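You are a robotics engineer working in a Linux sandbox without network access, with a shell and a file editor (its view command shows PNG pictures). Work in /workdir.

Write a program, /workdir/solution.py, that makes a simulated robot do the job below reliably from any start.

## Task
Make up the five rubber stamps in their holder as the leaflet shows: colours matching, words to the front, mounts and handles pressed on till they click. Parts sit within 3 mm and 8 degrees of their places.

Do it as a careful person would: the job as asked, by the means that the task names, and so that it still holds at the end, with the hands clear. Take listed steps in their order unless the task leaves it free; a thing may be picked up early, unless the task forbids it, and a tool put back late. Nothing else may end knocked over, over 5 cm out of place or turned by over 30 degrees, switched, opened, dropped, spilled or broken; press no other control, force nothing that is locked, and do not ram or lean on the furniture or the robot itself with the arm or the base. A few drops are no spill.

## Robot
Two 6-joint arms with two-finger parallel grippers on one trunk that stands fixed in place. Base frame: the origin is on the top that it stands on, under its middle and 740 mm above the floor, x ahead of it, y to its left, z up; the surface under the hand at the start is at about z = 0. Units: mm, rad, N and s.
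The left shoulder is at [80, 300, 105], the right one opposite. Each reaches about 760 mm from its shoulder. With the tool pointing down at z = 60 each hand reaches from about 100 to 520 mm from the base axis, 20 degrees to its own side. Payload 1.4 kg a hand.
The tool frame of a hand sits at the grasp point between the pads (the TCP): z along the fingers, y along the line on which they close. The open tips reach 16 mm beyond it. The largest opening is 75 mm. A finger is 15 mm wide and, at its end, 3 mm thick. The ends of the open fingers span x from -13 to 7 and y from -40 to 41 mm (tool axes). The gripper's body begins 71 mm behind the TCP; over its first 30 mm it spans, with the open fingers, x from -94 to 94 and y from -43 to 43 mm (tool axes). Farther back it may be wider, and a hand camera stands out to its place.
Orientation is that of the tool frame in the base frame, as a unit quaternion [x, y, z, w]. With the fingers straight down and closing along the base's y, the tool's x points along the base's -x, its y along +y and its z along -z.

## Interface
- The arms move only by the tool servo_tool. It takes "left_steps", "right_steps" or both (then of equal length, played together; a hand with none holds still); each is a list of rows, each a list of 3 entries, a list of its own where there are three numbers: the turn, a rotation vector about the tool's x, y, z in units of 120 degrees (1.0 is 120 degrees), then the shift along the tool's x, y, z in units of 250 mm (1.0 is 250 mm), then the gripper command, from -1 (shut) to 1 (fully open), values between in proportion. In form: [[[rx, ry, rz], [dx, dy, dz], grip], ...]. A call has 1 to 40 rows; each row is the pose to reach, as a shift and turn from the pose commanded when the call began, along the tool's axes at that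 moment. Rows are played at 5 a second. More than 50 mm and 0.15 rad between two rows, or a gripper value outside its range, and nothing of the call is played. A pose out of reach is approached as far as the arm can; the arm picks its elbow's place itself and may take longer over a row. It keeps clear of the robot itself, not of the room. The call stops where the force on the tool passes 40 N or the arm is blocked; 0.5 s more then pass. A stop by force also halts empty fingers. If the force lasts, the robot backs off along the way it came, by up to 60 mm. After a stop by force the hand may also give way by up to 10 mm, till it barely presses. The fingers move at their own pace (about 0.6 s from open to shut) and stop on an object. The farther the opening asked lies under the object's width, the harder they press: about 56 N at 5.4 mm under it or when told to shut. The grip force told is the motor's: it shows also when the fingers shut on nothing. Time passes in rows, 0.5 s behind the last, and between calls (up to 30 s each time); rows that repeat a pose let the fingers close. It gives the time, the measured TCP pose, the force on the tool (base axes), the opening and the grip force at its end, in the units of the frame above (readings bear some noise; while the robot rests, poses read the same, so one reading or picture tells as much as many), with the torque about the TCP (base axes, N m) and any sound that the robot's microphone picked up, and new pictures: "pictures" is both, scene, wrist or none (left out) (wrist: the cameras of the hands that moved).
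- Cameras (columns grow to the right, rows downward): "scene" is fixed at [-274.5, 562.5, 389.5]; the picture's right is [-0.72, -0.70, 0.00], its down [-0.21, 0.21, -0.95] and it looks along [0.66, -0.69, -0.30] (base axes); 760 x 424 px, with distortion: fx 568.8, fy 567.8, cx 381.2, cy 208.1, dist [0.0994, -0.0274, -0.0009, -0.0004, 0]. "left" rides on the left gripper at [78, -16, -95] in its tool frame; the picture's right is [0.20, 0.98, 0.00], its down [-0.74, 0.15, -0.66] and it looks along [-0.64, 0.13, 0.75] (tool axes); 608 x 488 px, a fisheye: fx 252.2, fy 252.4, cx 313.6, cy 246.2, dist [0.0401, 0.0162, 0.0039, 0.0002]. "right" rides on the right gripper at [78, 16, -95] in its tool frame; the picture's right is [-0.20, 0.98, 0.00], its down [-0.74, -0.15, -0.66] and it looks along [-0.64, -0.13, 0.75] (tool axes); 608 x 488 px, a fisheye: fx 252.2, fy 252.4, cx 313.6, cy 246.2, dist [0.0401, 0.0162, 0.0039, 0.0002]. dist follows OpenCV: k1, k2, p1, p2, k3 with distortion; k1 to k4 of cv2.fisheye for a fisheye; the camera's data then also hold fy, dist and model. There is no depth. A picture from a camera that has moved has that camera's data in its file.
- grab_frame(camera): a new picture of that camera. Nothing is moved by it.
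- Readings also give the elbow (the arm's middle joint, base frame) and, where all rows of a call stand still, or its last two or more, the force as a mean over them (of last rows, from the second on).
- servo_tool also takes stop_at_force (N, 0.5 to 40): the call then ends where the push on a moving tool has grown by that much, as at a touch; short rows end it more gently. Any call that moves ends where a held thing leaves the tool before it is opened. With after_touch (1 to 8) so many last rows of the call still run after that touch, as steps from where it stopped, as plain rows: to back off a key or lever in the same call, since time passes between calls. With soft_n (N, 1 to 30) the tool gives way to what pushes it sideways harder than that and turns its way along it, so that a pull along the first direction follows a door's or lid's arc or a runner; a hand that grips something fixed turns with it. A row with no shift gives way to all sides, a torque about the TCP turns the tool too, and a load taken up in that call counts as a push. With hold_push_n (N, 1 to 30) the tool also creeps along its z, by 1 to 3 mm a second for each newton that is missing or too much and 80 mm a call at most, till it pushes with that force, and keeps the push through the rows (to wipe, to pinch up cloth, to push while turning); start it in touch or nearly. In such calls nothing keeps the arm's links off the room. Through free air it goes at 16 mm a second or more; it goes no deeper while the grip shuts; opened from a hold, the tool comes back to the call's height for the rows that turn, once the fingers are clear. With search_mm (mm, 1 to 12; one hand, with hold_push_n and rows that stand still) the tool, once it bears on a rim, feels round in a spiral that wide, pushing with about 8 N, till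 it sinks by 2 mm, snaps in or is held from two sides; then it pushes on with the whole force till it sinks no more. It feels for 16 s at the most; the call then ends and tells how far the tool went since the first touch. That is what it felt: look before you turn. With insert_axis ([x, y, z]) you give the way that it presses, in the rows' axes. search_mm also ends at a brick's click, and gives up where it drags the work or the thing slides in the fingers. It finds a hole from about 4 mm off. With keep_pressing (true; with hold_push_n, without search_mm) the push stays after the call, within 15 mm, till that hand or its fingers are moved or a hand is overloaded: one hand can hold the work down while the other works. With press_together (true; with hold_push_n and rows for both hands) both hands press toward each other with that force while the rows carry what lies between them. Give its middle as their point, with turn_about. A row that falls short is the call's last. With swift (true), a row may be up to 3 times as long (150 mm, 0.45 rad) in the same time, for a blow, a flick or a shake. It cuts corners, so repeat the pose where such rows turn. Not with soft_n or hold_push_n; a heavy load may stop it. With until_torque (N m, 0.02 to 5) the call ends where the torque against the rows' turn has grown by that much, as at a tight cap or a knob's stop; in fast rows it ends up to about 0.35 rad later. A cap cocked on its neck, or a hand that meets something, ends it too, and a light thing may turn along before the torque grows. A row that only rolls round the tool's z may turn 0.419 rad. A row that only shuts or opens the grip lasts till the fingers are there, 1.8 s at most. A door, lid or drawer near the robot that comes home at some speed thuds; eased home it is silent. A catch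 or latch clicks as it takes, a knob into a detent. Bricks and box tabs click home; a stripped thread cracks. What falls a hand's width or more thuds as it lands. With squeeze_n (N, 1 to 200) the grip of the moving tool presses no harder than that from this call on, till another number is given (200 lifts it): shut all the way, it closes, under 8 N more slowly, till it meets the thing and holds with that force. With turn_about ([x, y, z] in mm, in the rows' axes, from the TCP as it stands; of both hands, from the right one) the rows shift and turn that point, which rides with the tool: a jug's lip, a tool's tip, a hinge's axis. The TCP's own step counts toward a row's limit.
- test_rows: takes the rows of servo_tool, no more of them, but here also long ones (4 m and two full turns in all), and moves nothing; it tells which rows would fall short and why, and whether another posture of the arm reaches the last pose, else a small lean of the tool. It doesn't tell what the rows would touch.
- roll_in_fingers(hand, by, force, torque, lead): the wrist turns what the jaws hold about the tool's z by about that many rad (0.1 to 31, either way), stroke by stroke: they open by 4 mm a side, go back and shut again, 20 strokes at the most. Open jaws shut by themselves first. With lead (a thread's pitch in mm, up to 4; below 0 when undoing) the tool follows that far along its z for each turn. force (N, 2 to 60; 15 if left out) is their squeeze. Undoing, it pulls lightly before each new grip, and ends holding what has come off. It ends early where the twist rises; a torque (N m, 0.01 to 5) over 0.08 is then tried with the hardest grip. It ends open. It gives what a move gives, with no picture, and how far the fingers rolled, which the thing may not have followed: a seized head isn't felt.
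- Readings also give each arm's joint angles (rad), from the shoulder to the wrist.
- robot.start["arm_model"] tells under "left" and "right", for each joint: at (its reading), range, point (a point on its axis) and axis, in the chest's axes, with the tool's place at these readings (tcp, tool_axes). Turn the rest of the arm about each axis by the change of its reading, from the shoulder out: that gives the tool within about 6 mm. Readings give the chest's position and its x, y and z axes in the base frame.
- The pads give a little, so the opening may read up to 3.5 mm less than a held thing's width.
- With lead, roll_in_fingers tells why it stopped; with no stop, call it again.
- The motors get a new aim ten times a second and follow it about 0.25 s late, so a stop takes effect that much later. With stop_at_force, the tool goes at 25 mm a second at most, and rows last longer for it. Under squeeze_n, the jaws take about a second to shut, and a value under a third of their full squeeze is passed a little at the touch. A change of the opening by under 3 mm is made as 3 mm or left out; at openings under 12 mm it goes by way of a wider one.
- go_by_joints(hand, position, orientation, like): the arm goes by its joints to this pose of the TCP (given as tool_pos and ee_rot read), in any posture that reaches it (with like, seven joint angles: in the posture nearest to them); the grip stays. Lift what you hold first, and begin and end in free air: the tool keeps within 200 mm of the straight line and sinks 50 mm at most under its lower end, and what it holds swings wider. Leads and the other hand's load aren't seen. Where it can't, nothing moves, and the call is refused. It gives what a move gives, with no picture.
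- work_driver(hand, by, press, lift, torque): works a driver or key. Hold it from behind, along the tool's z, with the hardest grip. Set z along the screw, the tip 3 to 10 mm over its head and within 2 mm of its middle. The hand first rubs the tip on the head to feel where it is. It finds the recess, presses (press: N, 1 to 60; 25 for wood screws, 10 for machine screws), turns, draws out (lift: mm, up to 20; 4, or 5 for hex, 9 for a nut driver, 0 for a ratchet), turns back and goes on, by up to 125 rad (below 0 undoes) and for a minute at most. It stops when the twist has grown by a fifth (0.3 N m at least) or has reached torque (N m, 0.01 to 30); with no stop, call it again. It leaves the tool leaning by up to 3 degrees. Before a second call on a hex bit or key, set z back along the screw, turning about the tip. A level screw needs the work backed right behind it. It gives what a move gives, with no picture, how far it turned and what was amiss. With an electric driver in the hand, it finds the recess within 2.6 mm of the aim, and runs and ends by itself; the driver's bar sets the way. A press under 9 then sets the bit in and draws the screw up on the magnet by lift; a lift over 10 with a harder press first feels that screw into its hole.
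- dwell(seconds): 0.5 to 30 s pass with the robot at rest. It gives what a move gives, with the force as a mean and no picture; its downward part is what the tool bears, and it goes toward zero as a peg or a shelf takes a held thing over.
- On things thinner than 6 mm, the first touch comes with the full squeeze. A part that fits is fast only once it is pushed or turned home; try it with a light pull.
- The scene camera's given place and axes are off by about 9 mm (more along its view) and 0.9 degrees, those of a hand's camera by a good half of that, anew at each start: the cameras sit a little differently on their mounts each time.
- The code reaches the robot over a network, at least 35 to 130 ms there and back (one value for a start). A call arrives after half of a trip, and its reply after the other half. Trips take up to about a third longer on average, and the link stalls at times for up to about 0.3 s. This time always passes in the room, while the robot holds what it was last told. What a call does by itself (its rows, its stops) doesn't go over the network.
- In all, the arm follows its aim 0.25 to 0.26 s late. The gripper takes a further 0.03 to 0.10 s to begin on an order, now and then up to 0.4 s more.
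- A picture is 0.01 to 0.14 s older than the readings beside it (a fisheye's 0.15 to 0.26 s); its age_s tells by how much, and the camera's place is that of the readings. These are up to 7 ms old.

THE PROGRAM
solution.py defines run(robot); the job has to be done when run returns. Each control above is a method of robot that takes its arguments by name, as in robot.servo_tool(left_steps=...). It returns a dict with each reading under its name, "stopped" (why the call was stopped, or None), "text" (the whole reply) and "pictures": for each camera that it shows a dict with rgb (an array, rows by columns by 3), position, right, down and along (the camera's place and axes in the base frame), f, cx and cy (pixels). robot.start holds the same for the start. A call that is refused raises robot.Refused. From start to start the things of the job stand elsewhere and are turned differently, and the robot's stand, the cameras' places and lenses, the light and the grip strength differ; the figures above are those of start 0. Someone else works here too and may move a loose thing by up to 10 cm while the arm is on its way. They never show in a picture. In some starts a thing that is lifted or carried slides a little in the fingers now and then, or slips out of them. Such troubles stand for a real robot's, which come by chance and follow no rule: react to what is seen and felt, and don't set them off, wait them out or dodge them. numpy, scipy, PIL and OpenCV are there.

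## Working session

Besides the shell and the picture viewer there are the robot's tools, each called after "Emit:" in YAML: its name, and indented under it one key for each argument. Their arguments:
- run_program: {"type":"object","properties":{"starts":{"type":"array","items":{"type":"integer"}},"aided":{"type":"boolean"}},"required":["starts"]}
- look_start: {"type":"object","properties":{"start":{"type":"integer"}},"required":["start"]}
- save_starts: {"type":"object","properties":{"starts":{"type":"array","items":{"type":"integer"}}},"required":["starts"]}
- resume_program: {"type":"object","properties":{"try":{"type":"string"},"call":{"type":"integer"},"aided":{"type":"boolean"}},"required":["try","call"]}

Start 0 reads:
time: 0.0
left_tool_pos: [398.0, 296.5, 109.6]
left_ee_rot: [-0.001, 1.0, -0.002, -0.01]
left_ft_force: [-0.1, -0.8, 0.1]
left_wrist_torque: [0.0, -0.03, -0.01]
left_gripper_width: 74.9
left_grip_force: 0.0
left_joint angles: [0.007, 0.449, 0.0, 1.339, 1.375, 1.567, 0.007]
left_elbow: [194.9, 298.9, 343.0]
right_tool_pos: [397.6, -297.2, 118.0]
right_ee_rot: [0.001, 1.0, 0.002, -0.018]
right_ft_force: [0.5, 0.4, 0.1]
right_wrist_torque: [0.02, 0.01, -0.04]
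right_gripper_width: 74.9
right_grip_force: 0.1
right_joint angles: [0.005, 0.464, 0.0, 1.286, 1.428, 1.567, 0.007]
right_elbow: [198.1, -298.8, 341.0]
chest position: [0.0, 0.3, 105.2]
chest axes: [[1.0, 0.0, 0.0], [0.0, 1.0, 0.0], [0.0, 0.0, 1.0]]
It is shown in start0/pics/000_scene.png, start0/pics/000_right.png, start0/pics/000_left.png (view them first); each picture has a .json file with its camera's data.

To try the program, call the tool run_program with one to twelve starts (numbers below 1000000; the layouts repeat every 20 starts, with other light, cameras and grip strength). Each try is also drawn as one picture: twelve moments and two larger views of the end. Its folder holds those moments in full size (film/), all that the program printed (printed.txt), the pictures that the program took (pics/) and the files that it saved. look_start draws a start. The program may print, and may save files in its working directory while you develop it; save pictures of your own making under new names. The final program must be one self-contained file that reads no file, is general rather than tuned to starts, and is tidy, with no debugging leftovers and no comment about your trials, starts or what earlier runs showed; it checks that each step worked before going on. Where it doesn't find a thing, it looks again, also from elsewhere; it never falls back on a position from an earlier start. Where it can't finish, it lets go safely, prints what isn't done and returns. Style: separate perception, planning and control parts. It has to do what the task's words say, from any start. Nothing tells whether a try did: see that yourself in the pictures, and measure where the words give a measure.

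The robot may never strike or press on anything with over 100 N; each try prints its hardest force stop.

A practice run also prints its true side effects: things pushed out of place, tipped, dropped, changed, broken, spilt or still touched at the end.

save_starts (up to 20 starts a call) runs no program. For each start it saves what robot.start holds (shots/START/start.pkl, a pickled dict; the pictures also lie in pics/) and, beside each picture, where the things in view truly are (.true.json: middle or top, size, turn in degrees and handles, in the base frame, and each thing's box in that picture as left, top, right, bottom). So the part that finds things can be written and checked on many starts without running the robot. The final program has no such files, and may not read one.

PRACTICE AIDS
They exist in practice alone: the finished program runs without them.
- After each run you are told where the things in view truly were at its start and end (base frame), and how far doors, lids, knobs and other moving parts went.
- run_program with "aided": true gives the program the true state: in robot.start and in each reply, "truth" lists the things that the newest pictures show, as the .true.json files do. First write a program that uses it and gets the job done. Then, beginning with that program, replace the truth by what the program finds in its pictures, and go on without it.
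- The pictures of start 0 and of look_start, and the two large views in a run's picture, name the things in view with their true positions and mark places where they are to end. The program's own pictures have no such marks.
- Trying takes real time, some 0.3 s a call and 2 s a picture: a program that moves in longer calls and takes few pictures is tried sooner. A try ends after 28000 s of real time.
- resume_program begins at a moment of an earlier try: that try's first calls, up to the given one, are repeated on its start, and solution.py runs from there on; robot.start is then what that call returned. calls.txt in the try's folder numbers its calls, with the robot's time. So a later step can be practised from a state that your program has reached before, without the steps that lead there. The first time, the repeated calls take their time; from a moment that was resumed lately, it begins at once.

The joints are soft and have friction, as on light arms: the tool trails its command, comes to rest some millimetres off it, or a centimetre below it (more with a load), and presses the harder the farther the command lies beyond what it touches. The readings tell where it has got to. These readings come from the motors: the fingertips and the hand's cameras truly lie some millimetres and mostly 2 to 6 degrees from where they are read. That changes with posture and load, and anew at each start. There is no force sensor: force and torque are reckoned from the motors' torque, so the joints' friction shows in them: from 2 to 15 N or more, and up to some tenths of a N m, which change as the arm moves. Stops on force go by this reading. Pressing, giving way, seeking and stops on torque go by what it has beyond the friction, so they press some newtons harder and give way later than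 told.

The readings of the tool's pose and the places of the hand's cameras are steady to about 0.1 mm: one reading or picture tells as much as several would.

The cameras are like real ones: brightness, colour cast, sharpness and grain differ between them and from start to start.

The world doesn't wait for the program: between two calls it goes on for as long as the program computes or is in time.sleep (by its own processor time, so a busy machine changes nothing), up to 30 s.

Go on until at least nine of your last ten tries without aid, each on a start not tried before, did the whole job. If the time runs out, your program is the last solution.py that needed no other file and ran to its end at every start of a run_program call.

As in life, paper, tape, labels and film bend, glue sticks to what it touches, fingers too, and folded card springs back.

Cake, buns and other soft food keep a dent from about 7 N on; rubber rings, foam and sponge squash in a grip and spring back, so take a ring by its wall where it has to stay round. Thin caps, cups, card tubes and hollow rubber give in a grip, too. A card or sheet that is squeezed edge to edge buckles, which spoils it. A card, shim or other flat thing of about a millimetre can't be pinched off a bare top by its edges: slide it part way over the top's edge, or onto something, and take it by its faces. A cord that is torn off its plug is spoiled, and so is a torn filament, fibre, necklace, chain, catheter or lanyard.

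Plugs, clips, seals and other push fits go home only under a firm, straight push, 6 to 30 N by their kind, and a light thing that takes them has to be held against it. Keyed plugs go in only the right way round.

```bash
cd /workdir; ls -laR . | head -50; for f in start0/pics/*.json; do echo $f; cat $f; echo; done; nproc; free -g; python -V
```

```text
.:
total 16
drwxr-xr-x  4 agent agent 4096 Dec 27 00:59 .
drwxr-xr-x 22 root  root  4096 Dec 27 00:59 ..
drwxr-xr-x  2 agent agent 4096 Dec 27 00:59 pics
drwxr-xr-x  3 agent agent 4096 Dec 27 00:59 start0

./pics:
total 8
drwxr-xr-x 2 agent agent 4096 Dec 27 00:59 .
drwxr-xr-x 4 agent agent 4096 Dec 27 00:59 ..

./start0:
total 12
drwxr-xr-x 3 agent agent 4096 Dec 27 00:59 .
drwxr-xr-x 4 agent agent 4096 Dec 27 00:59 ..
drwxr-xr-x 2 agent agent 4096 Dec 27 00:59 pics

./start0/pics:
total 1220
drwxr-xr-x 2 agent agent   4096 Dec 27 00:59 .
drwxr-xr-x 3 agent agent   4096 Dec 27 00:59 ..
-rw-r--r-- 1 agent agent    270 Jan  1  1970 000_left.json
-rw-r--r-- 1 agent agent 339694 Jan  1  1970 000_left.png
-rw-r--r-- 1 agent agent    272 Jan  1  1970 000_right.json
-rw-r--r-- 1 agent agent 388946 Jan  1  1970 000_right.png
-rw-r--r-- 1 agent agent    277 Jan  1  1970 000_scene.json
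-rw-r--r-- 1 agent agent 499603 Jan  1  1970 000_scene.png
start0/pics/000_left.json
{"position": [322.0, 280.5, 205.8], "right": [-0.2029, 0.9792, 0.0004], "down": [0.7513, 0.1554, 0.6415], "along": [0.6281, 0.1306, -0.7672], "f": 252.2, "cx": 313.6, "cy": 246.2, "fy": 252.4, "dist": [0.0401, 0.0162, 0.0039, 0.0002], "model": "fisheye", "age_s": 0.228}
start0/pics/000_right.json
{"position": [323.3, -280.7, 215.8], "right": [0.2048, 0.9788, -0.0036], "down": [0.7603, -0.1568, 0.6304], "along": [0.6164, -0.1318, -0.7763], "f": 252.2, "cx": 313.6, "cy": 246.2, "fy": 252.4, "dist": [0.0401, 0.0162, 0.0039, 0.0002], "model": "fisheye", "age_s": 0.19}
start0/pics/000_scene.json
{"position": [-274.5, 562.5, 389.5], "right": [-0.7189, -0.6951, 0.0], "down": [-0.2074, 0.2145, -0.9545], "along": [0.6634, -0.6862, -0.2983], "f": 568.8, "cx": 381.2, "cy": 208.1, "fy": 567.8, "dist": [0.0994, -0.0274, -0.0009, -0.0004, 0], "model": "radial", "age_s": 0.043}
2
               total        used        free      shared  buff/cache   available
Mem:               3           0           3           0           0           3
Swap:              0           0           0
Python 3.13.15
```

View /workdir/start0/pics/000_scene.png

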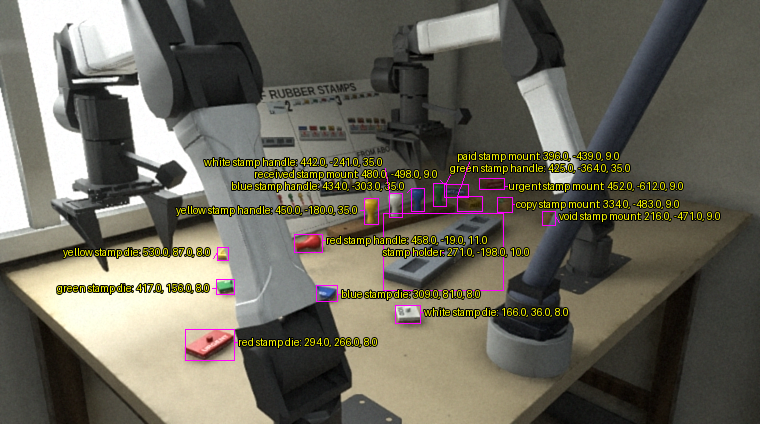

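View /workdir/start0/pics/000_right.png

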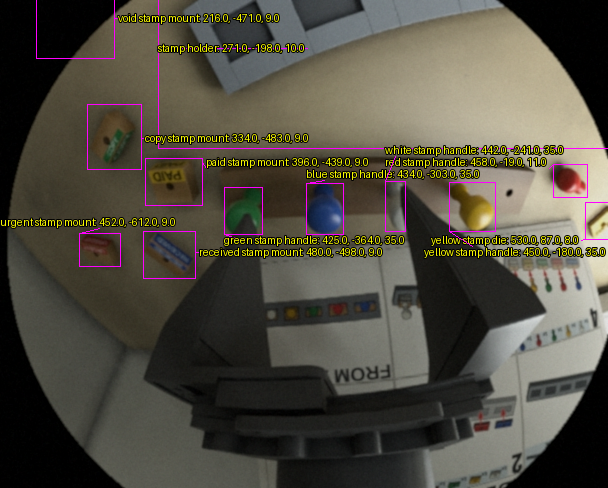

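View /workdir/start0/pics/000_left.png

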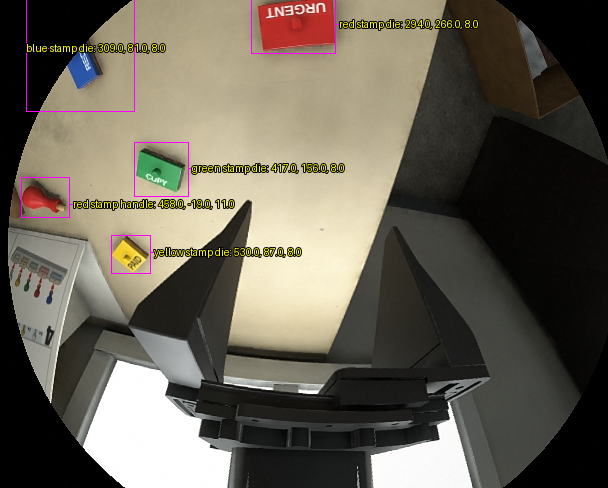

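Emit:
save_starts:
  starts: [0,1,2,3,4,5,6,7,8,9,10,11,12,13,14,15,16,17,18,19]

```text
shots/0: start.pkl, pics/000_scene.true.json, pics/000_right.true.json, pics/000_left.true.json
shots/1: start.pkl, pics/000_scene.true.json, pics/000_right.true.json, pics/000_left.true.json
shots/2: start.pkl, pics/000_scene.true.json, pics/000_right.true.json, pics/000_left.true.json
shots/3: start.pkl, pics/000_scene.true.json, pics/000_right.true.json, pics/000_left.true.json
shots/4: start.pkl, pics/000_scene.true.json, pics/000_right.true.json, pics/000_left.true.json
shots/5: start.pkl, pics/000_scene.true.json, pics/000_right.true.json, pics/000_left.true.json
shots/6: start.pkl, pics/000_scene.true.json, pics/000_right.true.json, pics/000_left.true.json
shots/7: start.pkl, pics/000_scene.true.json, pics/000_right.true.json, pics/000_left.true.json
shots/8: start.pkl, pics/000_scene.true.json, pics/000_right.true.json, pics/000_left.true.json
shots/9: start.pkl, pics/000_scene.true.json, pics/000_right.true.json, pics/000_left.true.json
shots/10: start.pkl, pics/000_scene.true.json, pics/000_right.true.json, pics/000_left.true.json
shots/11: start.pkl, pics/000_scene.true.json, pics/000_right.true.json, pics/000_left.true.json
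shots/12: start.pkl, pics/000_scene.true.json, pics/000_right.true.json, pics/000_left.true.json
shots/13: start.pkl, pics/000_scene.true.json, pics/000_right.true.json, pics/000_left.true.json
shots/14: start.pkl, pics/000_scene.true.json, pics/000_right.true.json, pics/000_left.true.json
shots/15: start.pkl, pics/000_scene.true.json, pics/000_right.true.json, pics/000_left.true.json
shots/16: start.pkl, pics/000_scene.true.json, pics/000_right.true.json, pics/000_left.true.json
shots/17: start.pkl, pics/000_scene.true.json, pics/000_right.true.json, pics/000_left.true.json
shots/18: start.pkl, pics/000_scene.true.json, pics/000_right.true.json, pics/000_left.true.json
shots/19: start.pkl, pics/000_scene.true.json, pics/000_right.true.json, pics/000_left.true.json
```

Emit:
look_start:
  start: 1

```text
time: 0.0
left_tool_pos: [295.3, 244.1, 145.4]
left_ee_rot: [0.0, 1.0, 0.003, -0.017]
left_ft_force: [-0.1, -0.1, 0.1]
left_wrist_torque: [0.02, -0.01, 0.0]
left_gripper_width: 75.0
left_grip_force: 0.0
left_joint angles: [0.197, 0.082, 0.0, 1.667, 1.428, 1.569, 0.197]
left_elbow: [101.2, 292.0, 368.0]
right_tool_pos: [398.9, -296.8, 117.0]
right_ee_rot: [0.001, 1.0, 0.002, -0.016]
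right_ft_force: [-0.7, -0.2, 0.5]
right_wrist_torque: [0.0, 0.01, -0.01]
right_gripper_width: 75.0
right_grip_force: 0.0
right_joint angles: [0.007, 0.466, 0.0, 1.286, 1.421, 1.567, 0.009]
right_elbow: [198.0, -299.0, 340.9]
chest position: [0.0, 0.0, 104.9]
chest axes: [[1.0, 0.0, 0.0], [0.0, 1.0, 0.0], [0.0, 0.0, 1.0]]
pictures: runs/002_start1/pics/000_scene.png, runs/002_start1/pics/000_right.png, runs/002_start1/pics/000_left.png
```

```bash
cd /workdir; ls shots/0 shots/0/pics; cat shots/0/pics/000_scene.true.json; echo; python -c "
import pickle
s=pickle.load(open('shots/0/start.pkl','rb'))
for k,v in s.items():
    if k=='pictures':
        for c,p in v.items(): print(c,{a:(b if a!='rgb' else b.shape) for a,b in p.items()})
    else: print(repr(k),v)
"; pip list 2>/dev/null
```

```text
shots/0:
pics
start.pkl

shots/0/pics:
000_left.json
000_left.png
000_left.true.json
000_right.json
000_right.png
000_right.true.json
000_scene.json
000_scene.png
000_scene.true.json
{"time_s": 0.0, "things": [{"name": "stamp holder", "centre": [271.0, -198.0, 10.0], "size": [335.0, 70.0, 21.0], "yaw": -79.0, "tilt": 0, "foot_top_z": [0.0, 21.0], "box": [383, 213, 503, 290]}, {"name": "blue stamp die", "centre": [309.0, 81.0, 8.0], "size": [56.0, 26.0, 16.0], "yaw": -158.0, "tilt": 0, "foot_top_z": [0.0, 16.0], "box": [316, 285, 337, 301]}, {"name": "red stamp die", "centre": [294.0, 266.0, 8.0], "size": [50.0, 32.0, 16.0], "yaw": -77.0, "tilt": 0, "foot_top_z": [0.0, 16.0], "box": [185, 329, 234, 360]}, {"name": "green stamp die", "centre": [417.0, 156.0, 8.0], "size": [44.0, 26.0, 16.0], "yaw": 70.0, "tilt": 0, "foot_top_z": [0.0, 16.0], "box": [216, 279, 234, 294]}, {"name": "yellow stamp die", "centre": [530.0, 87.0, 8.0], "size": [40.0, 36.0, 16.0], "yaw": 134.0, "tilt": 0,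 "foot_top_z": [0.0, 16.0], "box": [217, 247, 228, 260]}, {"name": "white stamp die", "centre": [166.0, 36.0, 8.0], "size": [34.0, 30.0, 16.0], "yaw": 140.0, "tilt": 0, "foot_top_z": [0.0, 16.0], "box": [395, 305, 420, 323]}, {"name": "received stamp mount", "centre": [480.0, -498.0, 9.0], "size": [56.0, 26.0, 18.0], "yaw": -151.0, "tilt": 0, "foot_top_z": [0.0, 18.0], "box": [444, 184, 468, 197]}, {"name": "blue stamp handle", "centre": [434.0, -303.0, 35.0], "size": [27.0, 27.0, 58.0], "yaw": -98.0, "tilt": 0, "foot_top_z": [6.0, 64.0], "box": [411, 188, 424, 211]}, {"name": "urgent stamp mount", "centre": [452.0, -612.0, 9.0], "size": [50.0, 32.0, 18.0], "yaw": -113.0, "tilt": 0, "foot_top_z": [0.0, 18.0], "box": [479, 178, 504, 189]}, {"name": "red stamp handle", "centre": [458.0, -19.0, 11.0], "size": [27.0, 27.0, 58.0], "yaw": 113.0, "tilt": 81, "foot_top_z": [-9.0, 31.0], "box": [294, 234, 322, 252]}, {"name": "copy stamp mount", "centre": [334.0, -483.0, 9.0], "size": [44.0, 26.0, 18.0], "yaw": 118.0, "tilt": 0, "foot_top_z": [0.0, 18.0], "box": [497, 197, 512, 212]}, {"name": "green stamp handle", "centre": [425.0, -364.0, 35.0], "size": [27.0, 27.0, 58.0], "yaw": -98.0, "tilt": 0, "foot_top_z": [6.0, 64.0], "box": [433, 183, 446, 206]}, {"name": "paid stamp mount", "centre": [396.0, -439.0, 9.0], "size": [40.0, 36.0, 18.0], "yaw": -102.0, "tilt": 0, "foot_top_z": [0.0, 18.0], "box": [457, 196, 482, 211]}, {"name": "yellow stamp handle", "centre": [450.0, -180.0, 35.0], "size": [27.0, 27.0, 58.0], "yaw": -98.0, "tilt": 0, "foot_top_z": [6.0, 64.0], "box": [364, 198, 378, 224]}, {"name": "void stamp mount", "centre": [216.0, -471.0, 9.0], "size": [34.0, 30.0, 18.0], "yaw": -68.0, "tilt": 0, "foot_top_z": [0.0, 18.0], "box": [542, 211, 555, 225]}, {"name": "white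 stamp handle", "centre": [442.0, -241.0, 35.0], "size": [27.0, 27.0, 58.0], "yaw": -98.0, "tilt": 0, "foot_top_z": [6.0, 64.0], "box": [389, 193, 402, 217]}]}
'stopped' None
'text' time: 0.0
left_tool_pos: [398.0, 296.5, 109.6]
left_ee_rot: [-0.001, 1.0, -0.002, -0.01]
left_ft_force: [-0.1, -0.8, 0.1]
left_wrist_torque: [0.0, -0.03, -0.01]
left_gripper_width: 74.9
left_grip_force: 0.0
left_joint angles: [0.007, 0.449, 0.0, 1.339, 1.375, 1.567, 0.007]
left_elbow: [194.9, 298.9, 343.0]
right_tool_pos: [397.6, -297.2, 118.0]
right_ee_rot: [0.001, 1.0, 0.002, -0.018]
right_ft_force: [0.5, 0.4, 0.1]
right_wrist_torque: [0.02, 0.01, -0.04]
right_gripper_width: 74.9
right_grip_force: 0.1
right_joint angles: [0.005, 0.464, 0.0, 1.286, 1.428, 1.567, 0.007]
right_elbow: [198.1, -298.8, 341.0]
chest position: [0.0, 0.3, 105.2]
chest axes: [[1.0, 0.0, 0.0], [0.0, 1.0, 0.0], [0.0, 0.0, 1.0]]
'time' 0.0
'left_tool_pos' [398.0, 296.5, 109.6]
'left_ee_rot' [-0.001, 1.0, -0.002, -0.01]
'left_ft_force' [-0.1, -0.8, 0.1]
'left_wrist_torque' [0.0, -0.03, -0.01]
'left_gripper_width' 74.9
'left_grip_force' 0.0
'left_joint angles' [0.007, 0.449, 0.0, 1.339, 1.375, 1.567, 0.007]
'left_elbow' [194.9, 298.9, 343.0]
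'right_tool_pos' [397.6, -297.2, 118.0]
'right_ee_rot' [0.001, 1.0, 0.002, -0.018]
'right_ft_force' [0.5, 0.4, 0.1]
'right_wrist_torque' [0.02, 0.01, -0.04]
'right_gripper_width' 74.9
'right_grip_force' 0.1
'right_joint angles' [0.005, 0.464, 0.0, 1.286, 1.428, 1.567, 0.007]
'right_elbow' [198.1, -298.8, 341.0]
'chest position' [0.0, 0.3, 105.2]
'chest axes' [[1.0, 0.0, 0.0], [0.0, 1.0, 0.0], [0.0, 0.0, 1.0]]
scene {'position': array([-274.5,  562.5,  389.5]), 'right': array([-0.7189, -0.6951,  0.    ]), 'down': array([-0.2074,  0.2145, -0.9545]), 'along': array([ 0.6634, -0.6862, -0.2983]), 'f': 568.8, 'cx': 381.2, 'cy': 208.1, 'fy': 567.8, 'dist': array([ 0.0994, -0.0274, -0.0009, -0.0004,  0.    ]), 'model': 'radial', 'age_s': 0.043, 'rgb': (424, 760, 3)}
right {'position': array([ 323.3, -280.7,  215.8]), 'right': array([ 0.2048,  0.9788, -0.0036]), 'down': array([ 0.7603, -0.1568,  0.6304]), 'along': array([ 0.6164, -0.1318, -0.7763]), 'f': 252.2, 'cx': 313.6, 'cy': 246.2, 'fy': 252.4, 'dist': array([0.0401, 0.0162, 0.0039, 0.0002]), 'model': 'fisheye', 'age_s': 0.19, 'rgb': (488, 608, 3)}
left {'position': array([322. , 280.5, 205.8]), 'right': array([-2.029e-01,  9.792e-01,  4.000e-04]), 'down': array([0.7513, 0.1554, 0.6415]), 'along': array([ 0.6281,  0.1306, -0.7672]), 'f': 252.2, 'cx': 313.6, 'cy': 246.2, 'fy': 252.4, 'dist': array([0.0401, 0.0162, 0.0039, 0.0002]), 'model': 'fisheye', 'age_s': 0.228, 'rgb': (488, 608, 3)}
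'arm_model' {'left': {'at': [0.00663, 0.4489, 0.0, 1.33797, 1.3748, 1.56661, 0.00785], 'range': [[-2.58309, 3.01942], [-1.53589, 2.05949], [0.0, 0.0], [0.03491, 3.05433], [-1.53589, 1.53589], [0.03491, 3.10669], [-2.05949, 2.05949]], 'point': [[60.0, 300.0, -40.9], [80.0, 299.8, 0.0], [80.0, 299.8, 0.0], [194.5, 299.1, 237.9], [446.7, 297.4, 244.0], [484.7, 297.2, 169.2], [444.5, 297.3, 134.7]], 'axis': [[0.0, 0.0, -1.0], [0.0067, 1.0, 0.0], [0.0, 0.0, 0.0], [0.0067, 1.0, 0.0], [0.0067, 1.0, 0.0], [0.9998, -0.0067, -0.02], [0.0201, 0.004, 0.9998]], 'slides': [False, False, False, False, False, False, False], 'tcp': [397.9, 296.7, 4.6], 'tool_axes': [[-0.9998, -0.0011, 0.0201], [-0.0012, 1.0, -0.004], [-0.0201, -0.004, -0.9998]]}, 'right': {'at': [0.00593, 0.46356, 0.0, 1.28561, 1.42698, 1.56783, 0.00716], 'range': [[-2.58309, 3.01942], [-1.53589, 2.05949], [0.0, 0.0], [0.03491, 3.05433], [-1.53589, 1.53589], [0.03491, 3.10669], [-2.05949, 2.05949]], 'point': [[60.0, -300.0, -40.9], [80.0, -299.9, 0.0], [80.0, -299.9, 0.0], [198.0, -299.1, 236.2], [449.8, -297.6, 251.8], [486.7, -297.4, 176.4], [446.0, -297.6, 142.5]], 'axis': [[0.0, 0.0, 1.0], [-0.006, 1.0, 0.0], [0.0, 0.0, 0.0], [-0.006, 1.0, 0.0], [-0.006, 1.0, 0.0], [-0.9994, -0.006, 0.0346], [-0.0346, 0.0028, -0.9994]], 'slides': [False, False, False, False, False, False, False], 'tcp': [397.5, -297.2, 13.1], 'tool_axes': [[-0.9994, 0.0011, 0.0346], [0.0012, 1.0, 0.0028], [-0.0346, 0.0028, -0.9994]]}}
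```

View /workdir/runs/002_start1/pics/000_scene.png

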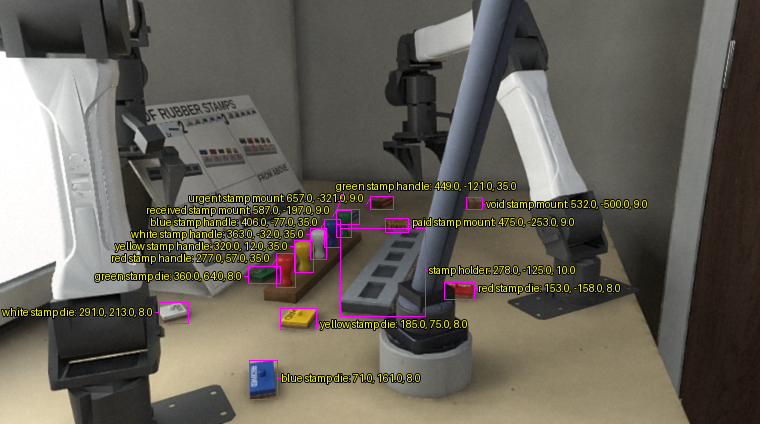

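```bash
cd /workdir; cat > lay.py <<'E'
import json,glob,pickle,numpy as np,cv2
def truth(s):
    d={}
    for f in glob.glob(f'shots/{s}/pics/*.true.json'):
        for t in json.load(open(f))['things']: d[t['name']]=t
    return d
if __name__=='__main__':
    ims=[]
    for s in range(20):
        d=truth(s); st=pickle.load(open(f'shots/{s}/start.pkl','rb'))
        print('---',s,len(d),st['left_tool_pos'],st['right_tool_pos'],st['chest position'],st['pictures']['scene']['position'])
        for n in sorted(d,key=lambda n:n.split()[-1]+n):
            t=d[n]; print('  ',n,t['centre'],t['size'],t['yaw'],t['tilt'],{k:v for k,v in t.items() if k not in('name','centre','size','yaw','tilt','foot_top_z','box')} or '')
E
python lay.py > lay.txt; grep -e '---' lay.txt; grep holder lay.txt; grep handle lay.txt | awk '$NF!=0'; grep -v -e '---' lay.txt | grep -v handle | awk '$NF!=0'; sed -n 18,70p lay.txt; python -c "import matplotlib"; python -c "import cv2,scipy,numpy;print(cv2.__version__,scipy.__version__,numpy.__version__)"; python -c "import torch"; python -c "import mujoco"; which gcc g++; fc-list | head
```

```text
--- 0 16 [398.0, 296.5, 109.6] [397.6, -297.2, 118.0] [0.0, 0.3, 105.2] [-274.5  562.5  389.5]
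--- 1 16 [295.3, 244.1, 145.4] [398.9, -296.8, 117.0] [0.0, 0.0, 104.9] [-451.4  310.3  333.7]
--- 2 16 [307.3, 296.5, 179.4] [397.6, -296.7, 118.1] [0.2, 0.1, 105.1] [-787.7  350.2  419.9]
--- 3 16 [399.0, 296.9, 114.9] [187.3, -629.6, 117.6] [0.0, 0.1, 104.9] [-185.7  560.2  545.3]
--- 4 16 [397.2, 296.8, 100.2] [397.0, -298.9, 117.6] [-0.0, 0.0, 105.1] [-562.1  765.4  389.7]
--- 5 16 [398.6, 297.0, 116.2] [397.2, -297.1, 118.1] [0.0, 0.2, 105.0] [  6.5 446.1 877. ]
--- 6 16 [395.7, 296.3, 104.8] [398.7, -296.6, 116.0] [-0.1, -0.1, 105.0] [-190.   549.6  541.8]
--- 7 16 [397.6, 296.8, 109.8] [396.9, -297.1, 118.2] [-0.0, -0.0, 104.9] [ -40.1 -337.3 1074.9]
--- 8 16 [397.7, 296.5, 122.5] [399.1, -296.7, 125.7] [-0.1, 0.1, 105.0] [-73.8 -15.4 634.6]
--- 9 16 [397.4, 296.4, 110.0] [396.4, -296.5, 118.7] [-0.0, -0.1, 105.1] [-176.1  590.6  532. ]
--- 10 16 [396.2, 296.7, 113.4] [396.9, -296.8, 118.5] [-0.0, -0.0, 104.9] [-651.7 1819.6  620.9]
--- 11 16 [397.4, 296.5, 109.2] [397.3, -296.7, 117.6] [0.2, -0.1, 105.0] [ -83.3  -54.  1053.4]
--- 12 16 [306.3, 297.1, 178.6] [397.8, -296.4, 119.5] [-0.1, 0.2, 105.0] [-832.2  337.5  638.7]
--- 13 16 [299.1, 242.6, 177.2] [397.5, -296.7, 118.3] [-0.1, -0.0, 104.9] [-1757.4   345.4   912.8]
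--- 14 16 [397.0, 296.8, 103.7] [188.3, -628.7, 117.6] [-0.1, 0.2, 105.1] [  76.4 -148.9 1100.7]
--- 15 16 [306.3, 297.1, 178.5] [394.5, -296.6, 120.9] [0.1, -0.1, 105.0] [-815.7  276.7  562. ]
--- 16 16 [294.9, 243.2, 177.0] [397.0, -296.5, 117.7] [-0.0, -0.0, 105.0] [-502.    73.9  352.1]
--- 17 16 [398.4, 296.8, 108.3] [397.6, -296.9, 116.9] [-0.3, 0.2, 105.0] [-217.7  558.4  410.6]
--- 18 16 [299.8, 242.8, 178.7] [398.0, -296.6, 117.3] [-0.1, -0.2, 104.9] [-1235.3   426.1   477. ]
--- 19 16 [306.5, 296.1, 178.3] [399.2, -296.9, 127.2] [0.0, -0.1, 105.0] [-535.3   80.8  363.8]
   stamp holder [271.0, -198.0, 10.0] [335.0, 70.0, 21.0] -79.0 0 
   stamp holder [278.0, -125.0, 10.0] [335.0, 70.0, 21.0] -44.0 0 
   stamp holder [304.0, -193.0, 10.0] [335.0, 70.0, 21.0] -39.0 0 
   stamp holder [235.0, -164.0, 10.0] [335.0, 70.0, 21.0] -77.0 0 
   stamp holder [334.0, -194.0, 10.0] [335.0, 70.0, 21.0] -92.0 0 
   stamp holder [299.0, -179.0, 10.0] [335.0, 70.0, 21.0] -84.0 0 
   stamp holder [311.0, -226.0, 10.0] [335.0, 70.0, 21.0] -83.0 0 
   stamp holder [286.0, -249.0, 10.0] [335.0, 70.0, 21.0] -95.0 0 
   stamp holder [313.0, -199.0, 10.0] [335.0, 70.0, 21.0] -90.0 0 
   stamp holder [298.0, -261.0, 10.0] [335.0, 70.0, 21.0] -87.0 0 
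   stamp holder [269.0, -163.0, 10.0] [335.0, 70.0, 21.0] -110.0 0 
   stamp holder [247.0, -220.0, 10.0] [335.0, 70.0, 21.0] -90.0 0 
   stamp holder [281.0, -100.0, 10.0] [335.0, 70.0, 21.0] -45.0 0 
   stamp holder [258.0, -131.0, 10.0] [335.0, 70.0, 21.0] -44.0 0 
   stamp holder [324.0, -185.0, 10.0] [335.0, 70.0, 21.0] -89.0 0 
   stamp holder [330.0, -201.0, 10.0] [335.0, 70.0, 21.0] -41.0 0 
   stamp holder [317.0, -217.0, 10.0] [335.0, 70.0, 21.0] -40.0 0 
   stamp holder [325.0, -244.0, 10.0] [335.0, 70.0, 21.0] -86.0 0 
   stamp holder [323.0, -234.0, 10.0] [335.0, 70.0, 21.0] -44.0 0 
   stamp holder [211.0, -170.0, 10.0] [335.0, 70.0, 21.0] 141.0 0 
   red stamp handle [458.0, -19.0, 11.0] [27.0, 27.0, 58.0] 113.0 81 
   green stamp handle [402.0, -404.0, 11.0] [27.0, 27.0, 58.0] -9.0 81 
   red stamp handle [461.0, -10.0, 11.0] [27.0, 27.0, 58.0] 101.0 81 
   red stamp handle [447.0, 10.0, 11.0] [27.0, 27.0, 58.0] 23.0 81 
   green stamp handle [523.0, -118.0, 11.0] [27.0, 27.0, 58.0] 24.0 81 
--- 1 16 [295.3, 244.1, 145.4] [398.9, -296.8, 117.0] [0.0, 0.0, 104.9] [-451.4  310.3  333.7]
   blue stamp die [71.0, 161.0, 8.0] [56.0, 26.0, 16.0] 164.0 0 
   green stamp die [360.0, 64.0, 8.0] [44.0, 26.0, 16.0] 122.0 0 
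   red stamp die [153.0, -158.0, 8.0] [50.0, 32.0, 16.0] 45.0 0 
   white stamp die [291.0, 213.0, 8.0] [34.0, 30.0, 16.0] 5.0 0 
   yellow stamp die [185.0, 75.0, 8.0] [40.0, 36.0, 16.0] 139.0 0 
   blue stamp handle [406.0, -77.0, 35.0] [27.0, 27.0, 58.0] -46.0 0 
   green stamp handle [449.0, -121.0, 35.0] [27.0, 27.0, 58.0] -46.0 0 
   red stamp handle [277.0, 57.0, 35.0] [27.0, 27.0, 58.0] -46.0 0 
   white stamp handle [363.0, -32.0, 35.0] [27.0, 27.0, 58.0] -46.0 0 
   yellow stamp handle [320.0, 12.0, 35.0] [27.0, 27.0, 58.0] -46.0 0 
   stamp holder [278.0, -125.0, 10.0] [335.0, 70.0, 21.0] -44.0 0 
   copy stamp mount [479.0, -391.0, 9.0] [44.0, 26.0, 18.0] -16.0 0 
   paid stamp mount [475.0, -253.0, 9.0] [40.0, 36.0, 18.0] -111.0 0 
   received stamp mount [587.0, -197.0, 9.0] [56.0, 26.0, 18.0] -53.0 0 
   urgent stamp mount [657.0, -321.0, 9.0] [50.0, 32.0, 18.0] -63.0 0 
   void stamp mount [532.0, -500.0, 9.0] [34.0, 30.0, 18.0] -29.0 0 
--- 2 16 [307.3, 296.5, 179.4] [397.6, -296.7, 118.1] [0.2, 0.1, 105.1] [-787.7  350.2  419.9]
   blue stamp die [225.0, 124.0, 8.0] [56.0, 26.0, 16.0] -110.0 0 
   green stamp die [228.0, 17.0, 8.0] [44.0, 26.0, 16.0] 54.0 0 
   red stamp die [136.0, 116.0, 8.0] [50.0, 32.0, 16.0] 122.0 0 
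   white stamp die [365.0, 38.0, 8.0] [34.0, 30.0, 16.0] -87.0 0 
   yellow stamp die [251.0, 239.0, 8.0] [40.0, 36.0, 16.0] -32.0 0 
   blue stamp handle [414.0, -145.0, 35.0] [27.0, 27.0, 58.0] -50.0 0 
   green stamp handle [454.0, -193.0, 35.0] [27.0, 27.0, 58.0] -50.0 0 
   red stamp handle [294.0, -3.0, 35.0] [27.0, 27.0, 58.0] -50.0 0 
   white stamp handle [374.0, -98.0, 35.0] [27.0, 27.0, 58.0] -50.0 0 
   yellow stamp handle [334.0, -51.0, 35.0] [27.0, 27.0, 58.0] -50.0 0 
   stamp holder [304.0, -193.0, 10.0] [335.0, 70.0, 21.0] -39.0 0 
   copy stamp mount [413.0, -413.0, 9.0] [44.0, 26.0, 18.0] -62.0 0 
   paid stamp mount [538.0, -268.0, 9.0] [40.0, 36.0, 18.0] -55.0 0 
   received stamp mount [581.0, -193.0, 9.0] [56.0, 26.0, 18.0] -45.0 0 
   urgent stamp mount [595.0, -303.0, 9.0] [50.0, 32.0, 18.0] 46.0 0 
   void stamp mount [543.0, -448.0, 9.0] [34.0, 30.0, 18.0] -46.0 0 
--- 3 16 [399.0, 296.9, 114.9] [187.3, -629.6, 117.6] [0.0, 0.1, 104.9] [-185.7  560.2  545.3]
   blue stamp die [507.0, 81.0, 8.0] [56.0, 26.0, 16.0] 173.0 0 
   green stamp die [378.0, 234.0, 8.0] [44.0, 26.0, 16.0] -113.0 0 
   red stamp die [232.0, 251.0, 8.0] [50.0, 32.0, 16.0] -5.0 0 
   white stamp die [426.0, -8.0, 8.0] [34.0, 30.0, 16.0] -52.0 0 
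   yellow stamp die [337.0, 90.0, 8.0] [40.0, 36.0, 16.0] 121.0 0 
   blue stamp handle [402.0, -287.0, 35.0] [27.0, 27.0, 58.0] -87.0 0 
   green stamp handle [406.0, -349.0, 35.0] [27.0, 27.0, 58.0] -87.0 0 
   red stamp handle [392.0, -101.0, 35.0] [27.0, 27.0, 58.0] -87.0 0 
   white stamp handle [399.0, -225.0, 35.0] [27.0, 27.0, 58.0] -87.0 0 
   yellow stamp handle [395.0, -163.0, 35.0] [27.0, 27.0, 58.0] -87.0 0 
   stamp holder [235.0, -164.0, 10.0] [335.0, 70.0, 21.0] -77.0 0 
   copy stamp mount [180.0, -437.0, 9.0] [44.0, 26.0, 18.0] 156.0 0 
   paid stamp mount [255.0, -471.0, 9.0] [40.0, 36.0, 18.0] -105.0 0 
   received stamp mount [413.0, -449.0, 9.0] [56.0, 26.0, 18.0] -127.0 0 
   urgent stamp mount [340.0, -574.0, 9.0] [50.0, 32.0, 18.0] -169.0 0 
   void stamp mount [320.0, -475.0, 9.0] [34.0, 30.0, 18.0] -63.0 0 
--- 4 16 [397.2, 296.8, 100.2] [397.0, -298.9, 117.6] [-0.0, 0.0, 105.1] [-562.1  765.4  389.7]
   blue stamp die [502.0, 78.0, 8.0] [56.0, 26.0, 16.0] 72.0 0 
4.12.0 1.16.1 2.3.5Traceback (most recent call last):
  File "<string>", line 1, in <module>
    import matplotlib
ModuleNotFoundError: No module named 'matplotlib'
Traceback (most recent call last):
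  File "<string>", line 1, in <module>
    import torch
ModuleNotFoundError: No module named 'torch'
which: no gcc in (/usr/local/sbin:/usr/local/bin:/usr/sbin:/usr/bin:/sbin:/bin)
which: no g++ in (/usr/local/sbin:/usr/local/bin:/usr/sbin:/usr/bin:/sbin:/bin)
bash: fc-list: command not found
```

```bash
cd /workdir; cat > plotlay.py <<'E'
from lay import *
col={'blue':(255,80,0),'green':(0,160,0),'red':(0,0,255),'white':(120,120,120),'yellow':(0,200,230),'received':(255,80,0),'copy':(0,160,0),'urgent':(0,0,255),'void':(120,120,120),'paid':(0,200,230),'stamp':(60,60,60)}
tiles=[]
for s in range(20):
    d=truth(s)
    im=np.full((330,470,3),255,np.uint8)
    P=lambda x,y:(int((450-y)*0.4),int((750-x)*0.4))
    for y in(300,-300):
        cv2.circle(im,P(60,y),14,(0,0,0),1); cv2.circle(im,P(60,y),int(500*.4),(200,200,200),1)
    cv2.circle(im,P(0,0),20,(0,0,0),1)
    for n,t in d.items():
        c=np.array(t['centre'][:2]);a=np.radians(t['yaw']);u=np.array([np.cos(a),np.sin(a)]);v=np.array([-u[1],u[0]])
        L,W,_=t['size'];k=col[n.split()[0]]
        pts=np.array([P(*(c+i*u*L/2+j*v*W/2)) for i,j in((1,1),(1,-1),(-1,-1),(-1,1))])
        if 'handle' in n: cv2.circle(im,P(*c),5,k,-1 if t['tilt']<10 else 1)
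        elif 'die' in n: cv2.fillPoly(im,[pts],k)
        else: cv2.polylines(im,[pts],True,k,1)
        if 'handle' not in n or t['tilt']>10: cv2.line(im,P(*c),P(*(c+u*(L/2+15))),(0,0,0),1)
    cv2.putText(im,str(s),(5,20),0,0.7,(0,0,0),2); cv2.rectangle(im,(0,0),(469,329),(0,0,0),1)
    tiles.append(im)
cv2.imwrite('pics/lay.png',np.vstack([np.hstack(tiles[i*4:i*4+4]) for i in range(5)]))
t=[cv2.resize(cv2.imread(f'shots/{s}/pics/000_scene.png'),(500,279),interpolation=cv2.INTER_AREA) for s in range(20)]
cv2.imwrite('pics/scenes.png',np.vstack([np.hstack(t[i*4:i*4+4]) for i in range(5)]))
E
python plotlay.py
```

```text
Traceback (most recent call last):
  File "/workdir/plotlay.py", line 13, in <module>
    L,W,_=t['size'];k=col[n.split()[0]]
                      ~~~^^^^^^^^^^^^^^
KeyError: 'handle'
```

View /workdir/pics/lay.png

```text
The path /workdir/pics/lay.png does not exist. Please provide a valid path.
```

View /workdir/pics/scenes.png

```text
The path /workdir/pics/scenes.png does not exist. Please provide a valid path.
```

```bash
cd /workdir; grep -v -e '---' lay.txt | sed 's/\[.*//' | sort | uniq -c; grep -e '---' -e '  handle' lay.txt | grep -B1 '  handle'; sed -i "s/'stamp':(60,60,60)/'stamp':(60,60,60),'handle':(20,80,130)/; s/if 'handle' in n: cv2/if 'stamp handle' in n: cv2/" plotlay.py; python plotlay.py
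```

```text
     19    blue stamp die 
     20    blue stamp handle 
     20    copy stamp mount 
     20    green stamp die 
     20    green stamp handle 
      4    handle block 
      1    leaflet 
     20    paid stamp mount 
     19    received stamp mount 
     20    red stamp die 
     20    red stamp handle 
     20    stamp holder 
     20    urgent stamp mount 
     19    void stamp mount 
     19    white stamp die 
     20    white stamp handle 
     20    yellow stamp die 
     19    yellow stamp handle 
--- 6 16 [395.7, 296.3, 104.8] [398.7, -296.6, 116.0] [-0.1, -0.1, 105.0] [-190.   549.6  541.8]
   handle block [414.0, -224.0, 8.0] [300.0, 50.0, 16.0] -89.0 0 
--
--- 16 16 [294.9, 243.2, 177.0] [397.0, -296.5, 117.7] [-0.0, -0.0, 105.0] [-502.    73.9  352.1]
   handle block [387.0, -151.0, 8.0] [300.0, 50.0, 16.0] -45.0 0 
--
--- 18 16 [299.8, 242.8, 178.7] [398.0, -296.6, 117.3] [-0.1, -0.2, 104.9] [-1235.3   426.1   477. ]
   handle block [368.0, -135.0, 8.0] [300.0, 50.0, 16.0] -41.0 0 
--- 19 16 [306.5, 296.1, 178.3] [399.2, -296.9, 127.2] [0.0, -0.1, 105.0] [-535.3   80.8  363.8]
   handle block [311.0, -75.0, 8.0] [300.0, 50.0, 16.0] -40.0 0 Traceback (most recent call last):
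  File "/workdir/plotlay.py", line 13, in <module>
    L,W,_=t['size'];k=col[n.split()[0]]
                      ~~~^^^^^^^^^^^^^^
KeyError: 'leaflet'
```

View /workdir/pics/lay.png

```text
The path /workdir/pics/lay.png does not exist. Please provide a valid path.
```

View /workdir/pics/scenes.png

```text
The path /workdir/pics/scenes.png does not exist. Please provide a valid path.
```

```bash
cd /workdir; grep -e '---' -e leaflet lay.txt | grep -B1 leaflet; sed -i "s/'stamp':(60,60,60)/'stamp':(60,60,60),'leaflet':(0,0,0)/" plotlay.py; python plotlay.py
```

```text
--- 6 16 [395.7, 296.3, 104.8] [398.7, -296.6, 116.0] [-0.1, -0.1, 105.0] [-190.   549.6  541.8]
   leaflet [564.0, -175.0, 133.0] [420.0, 193.0, 265.0] -90.0 0 
```

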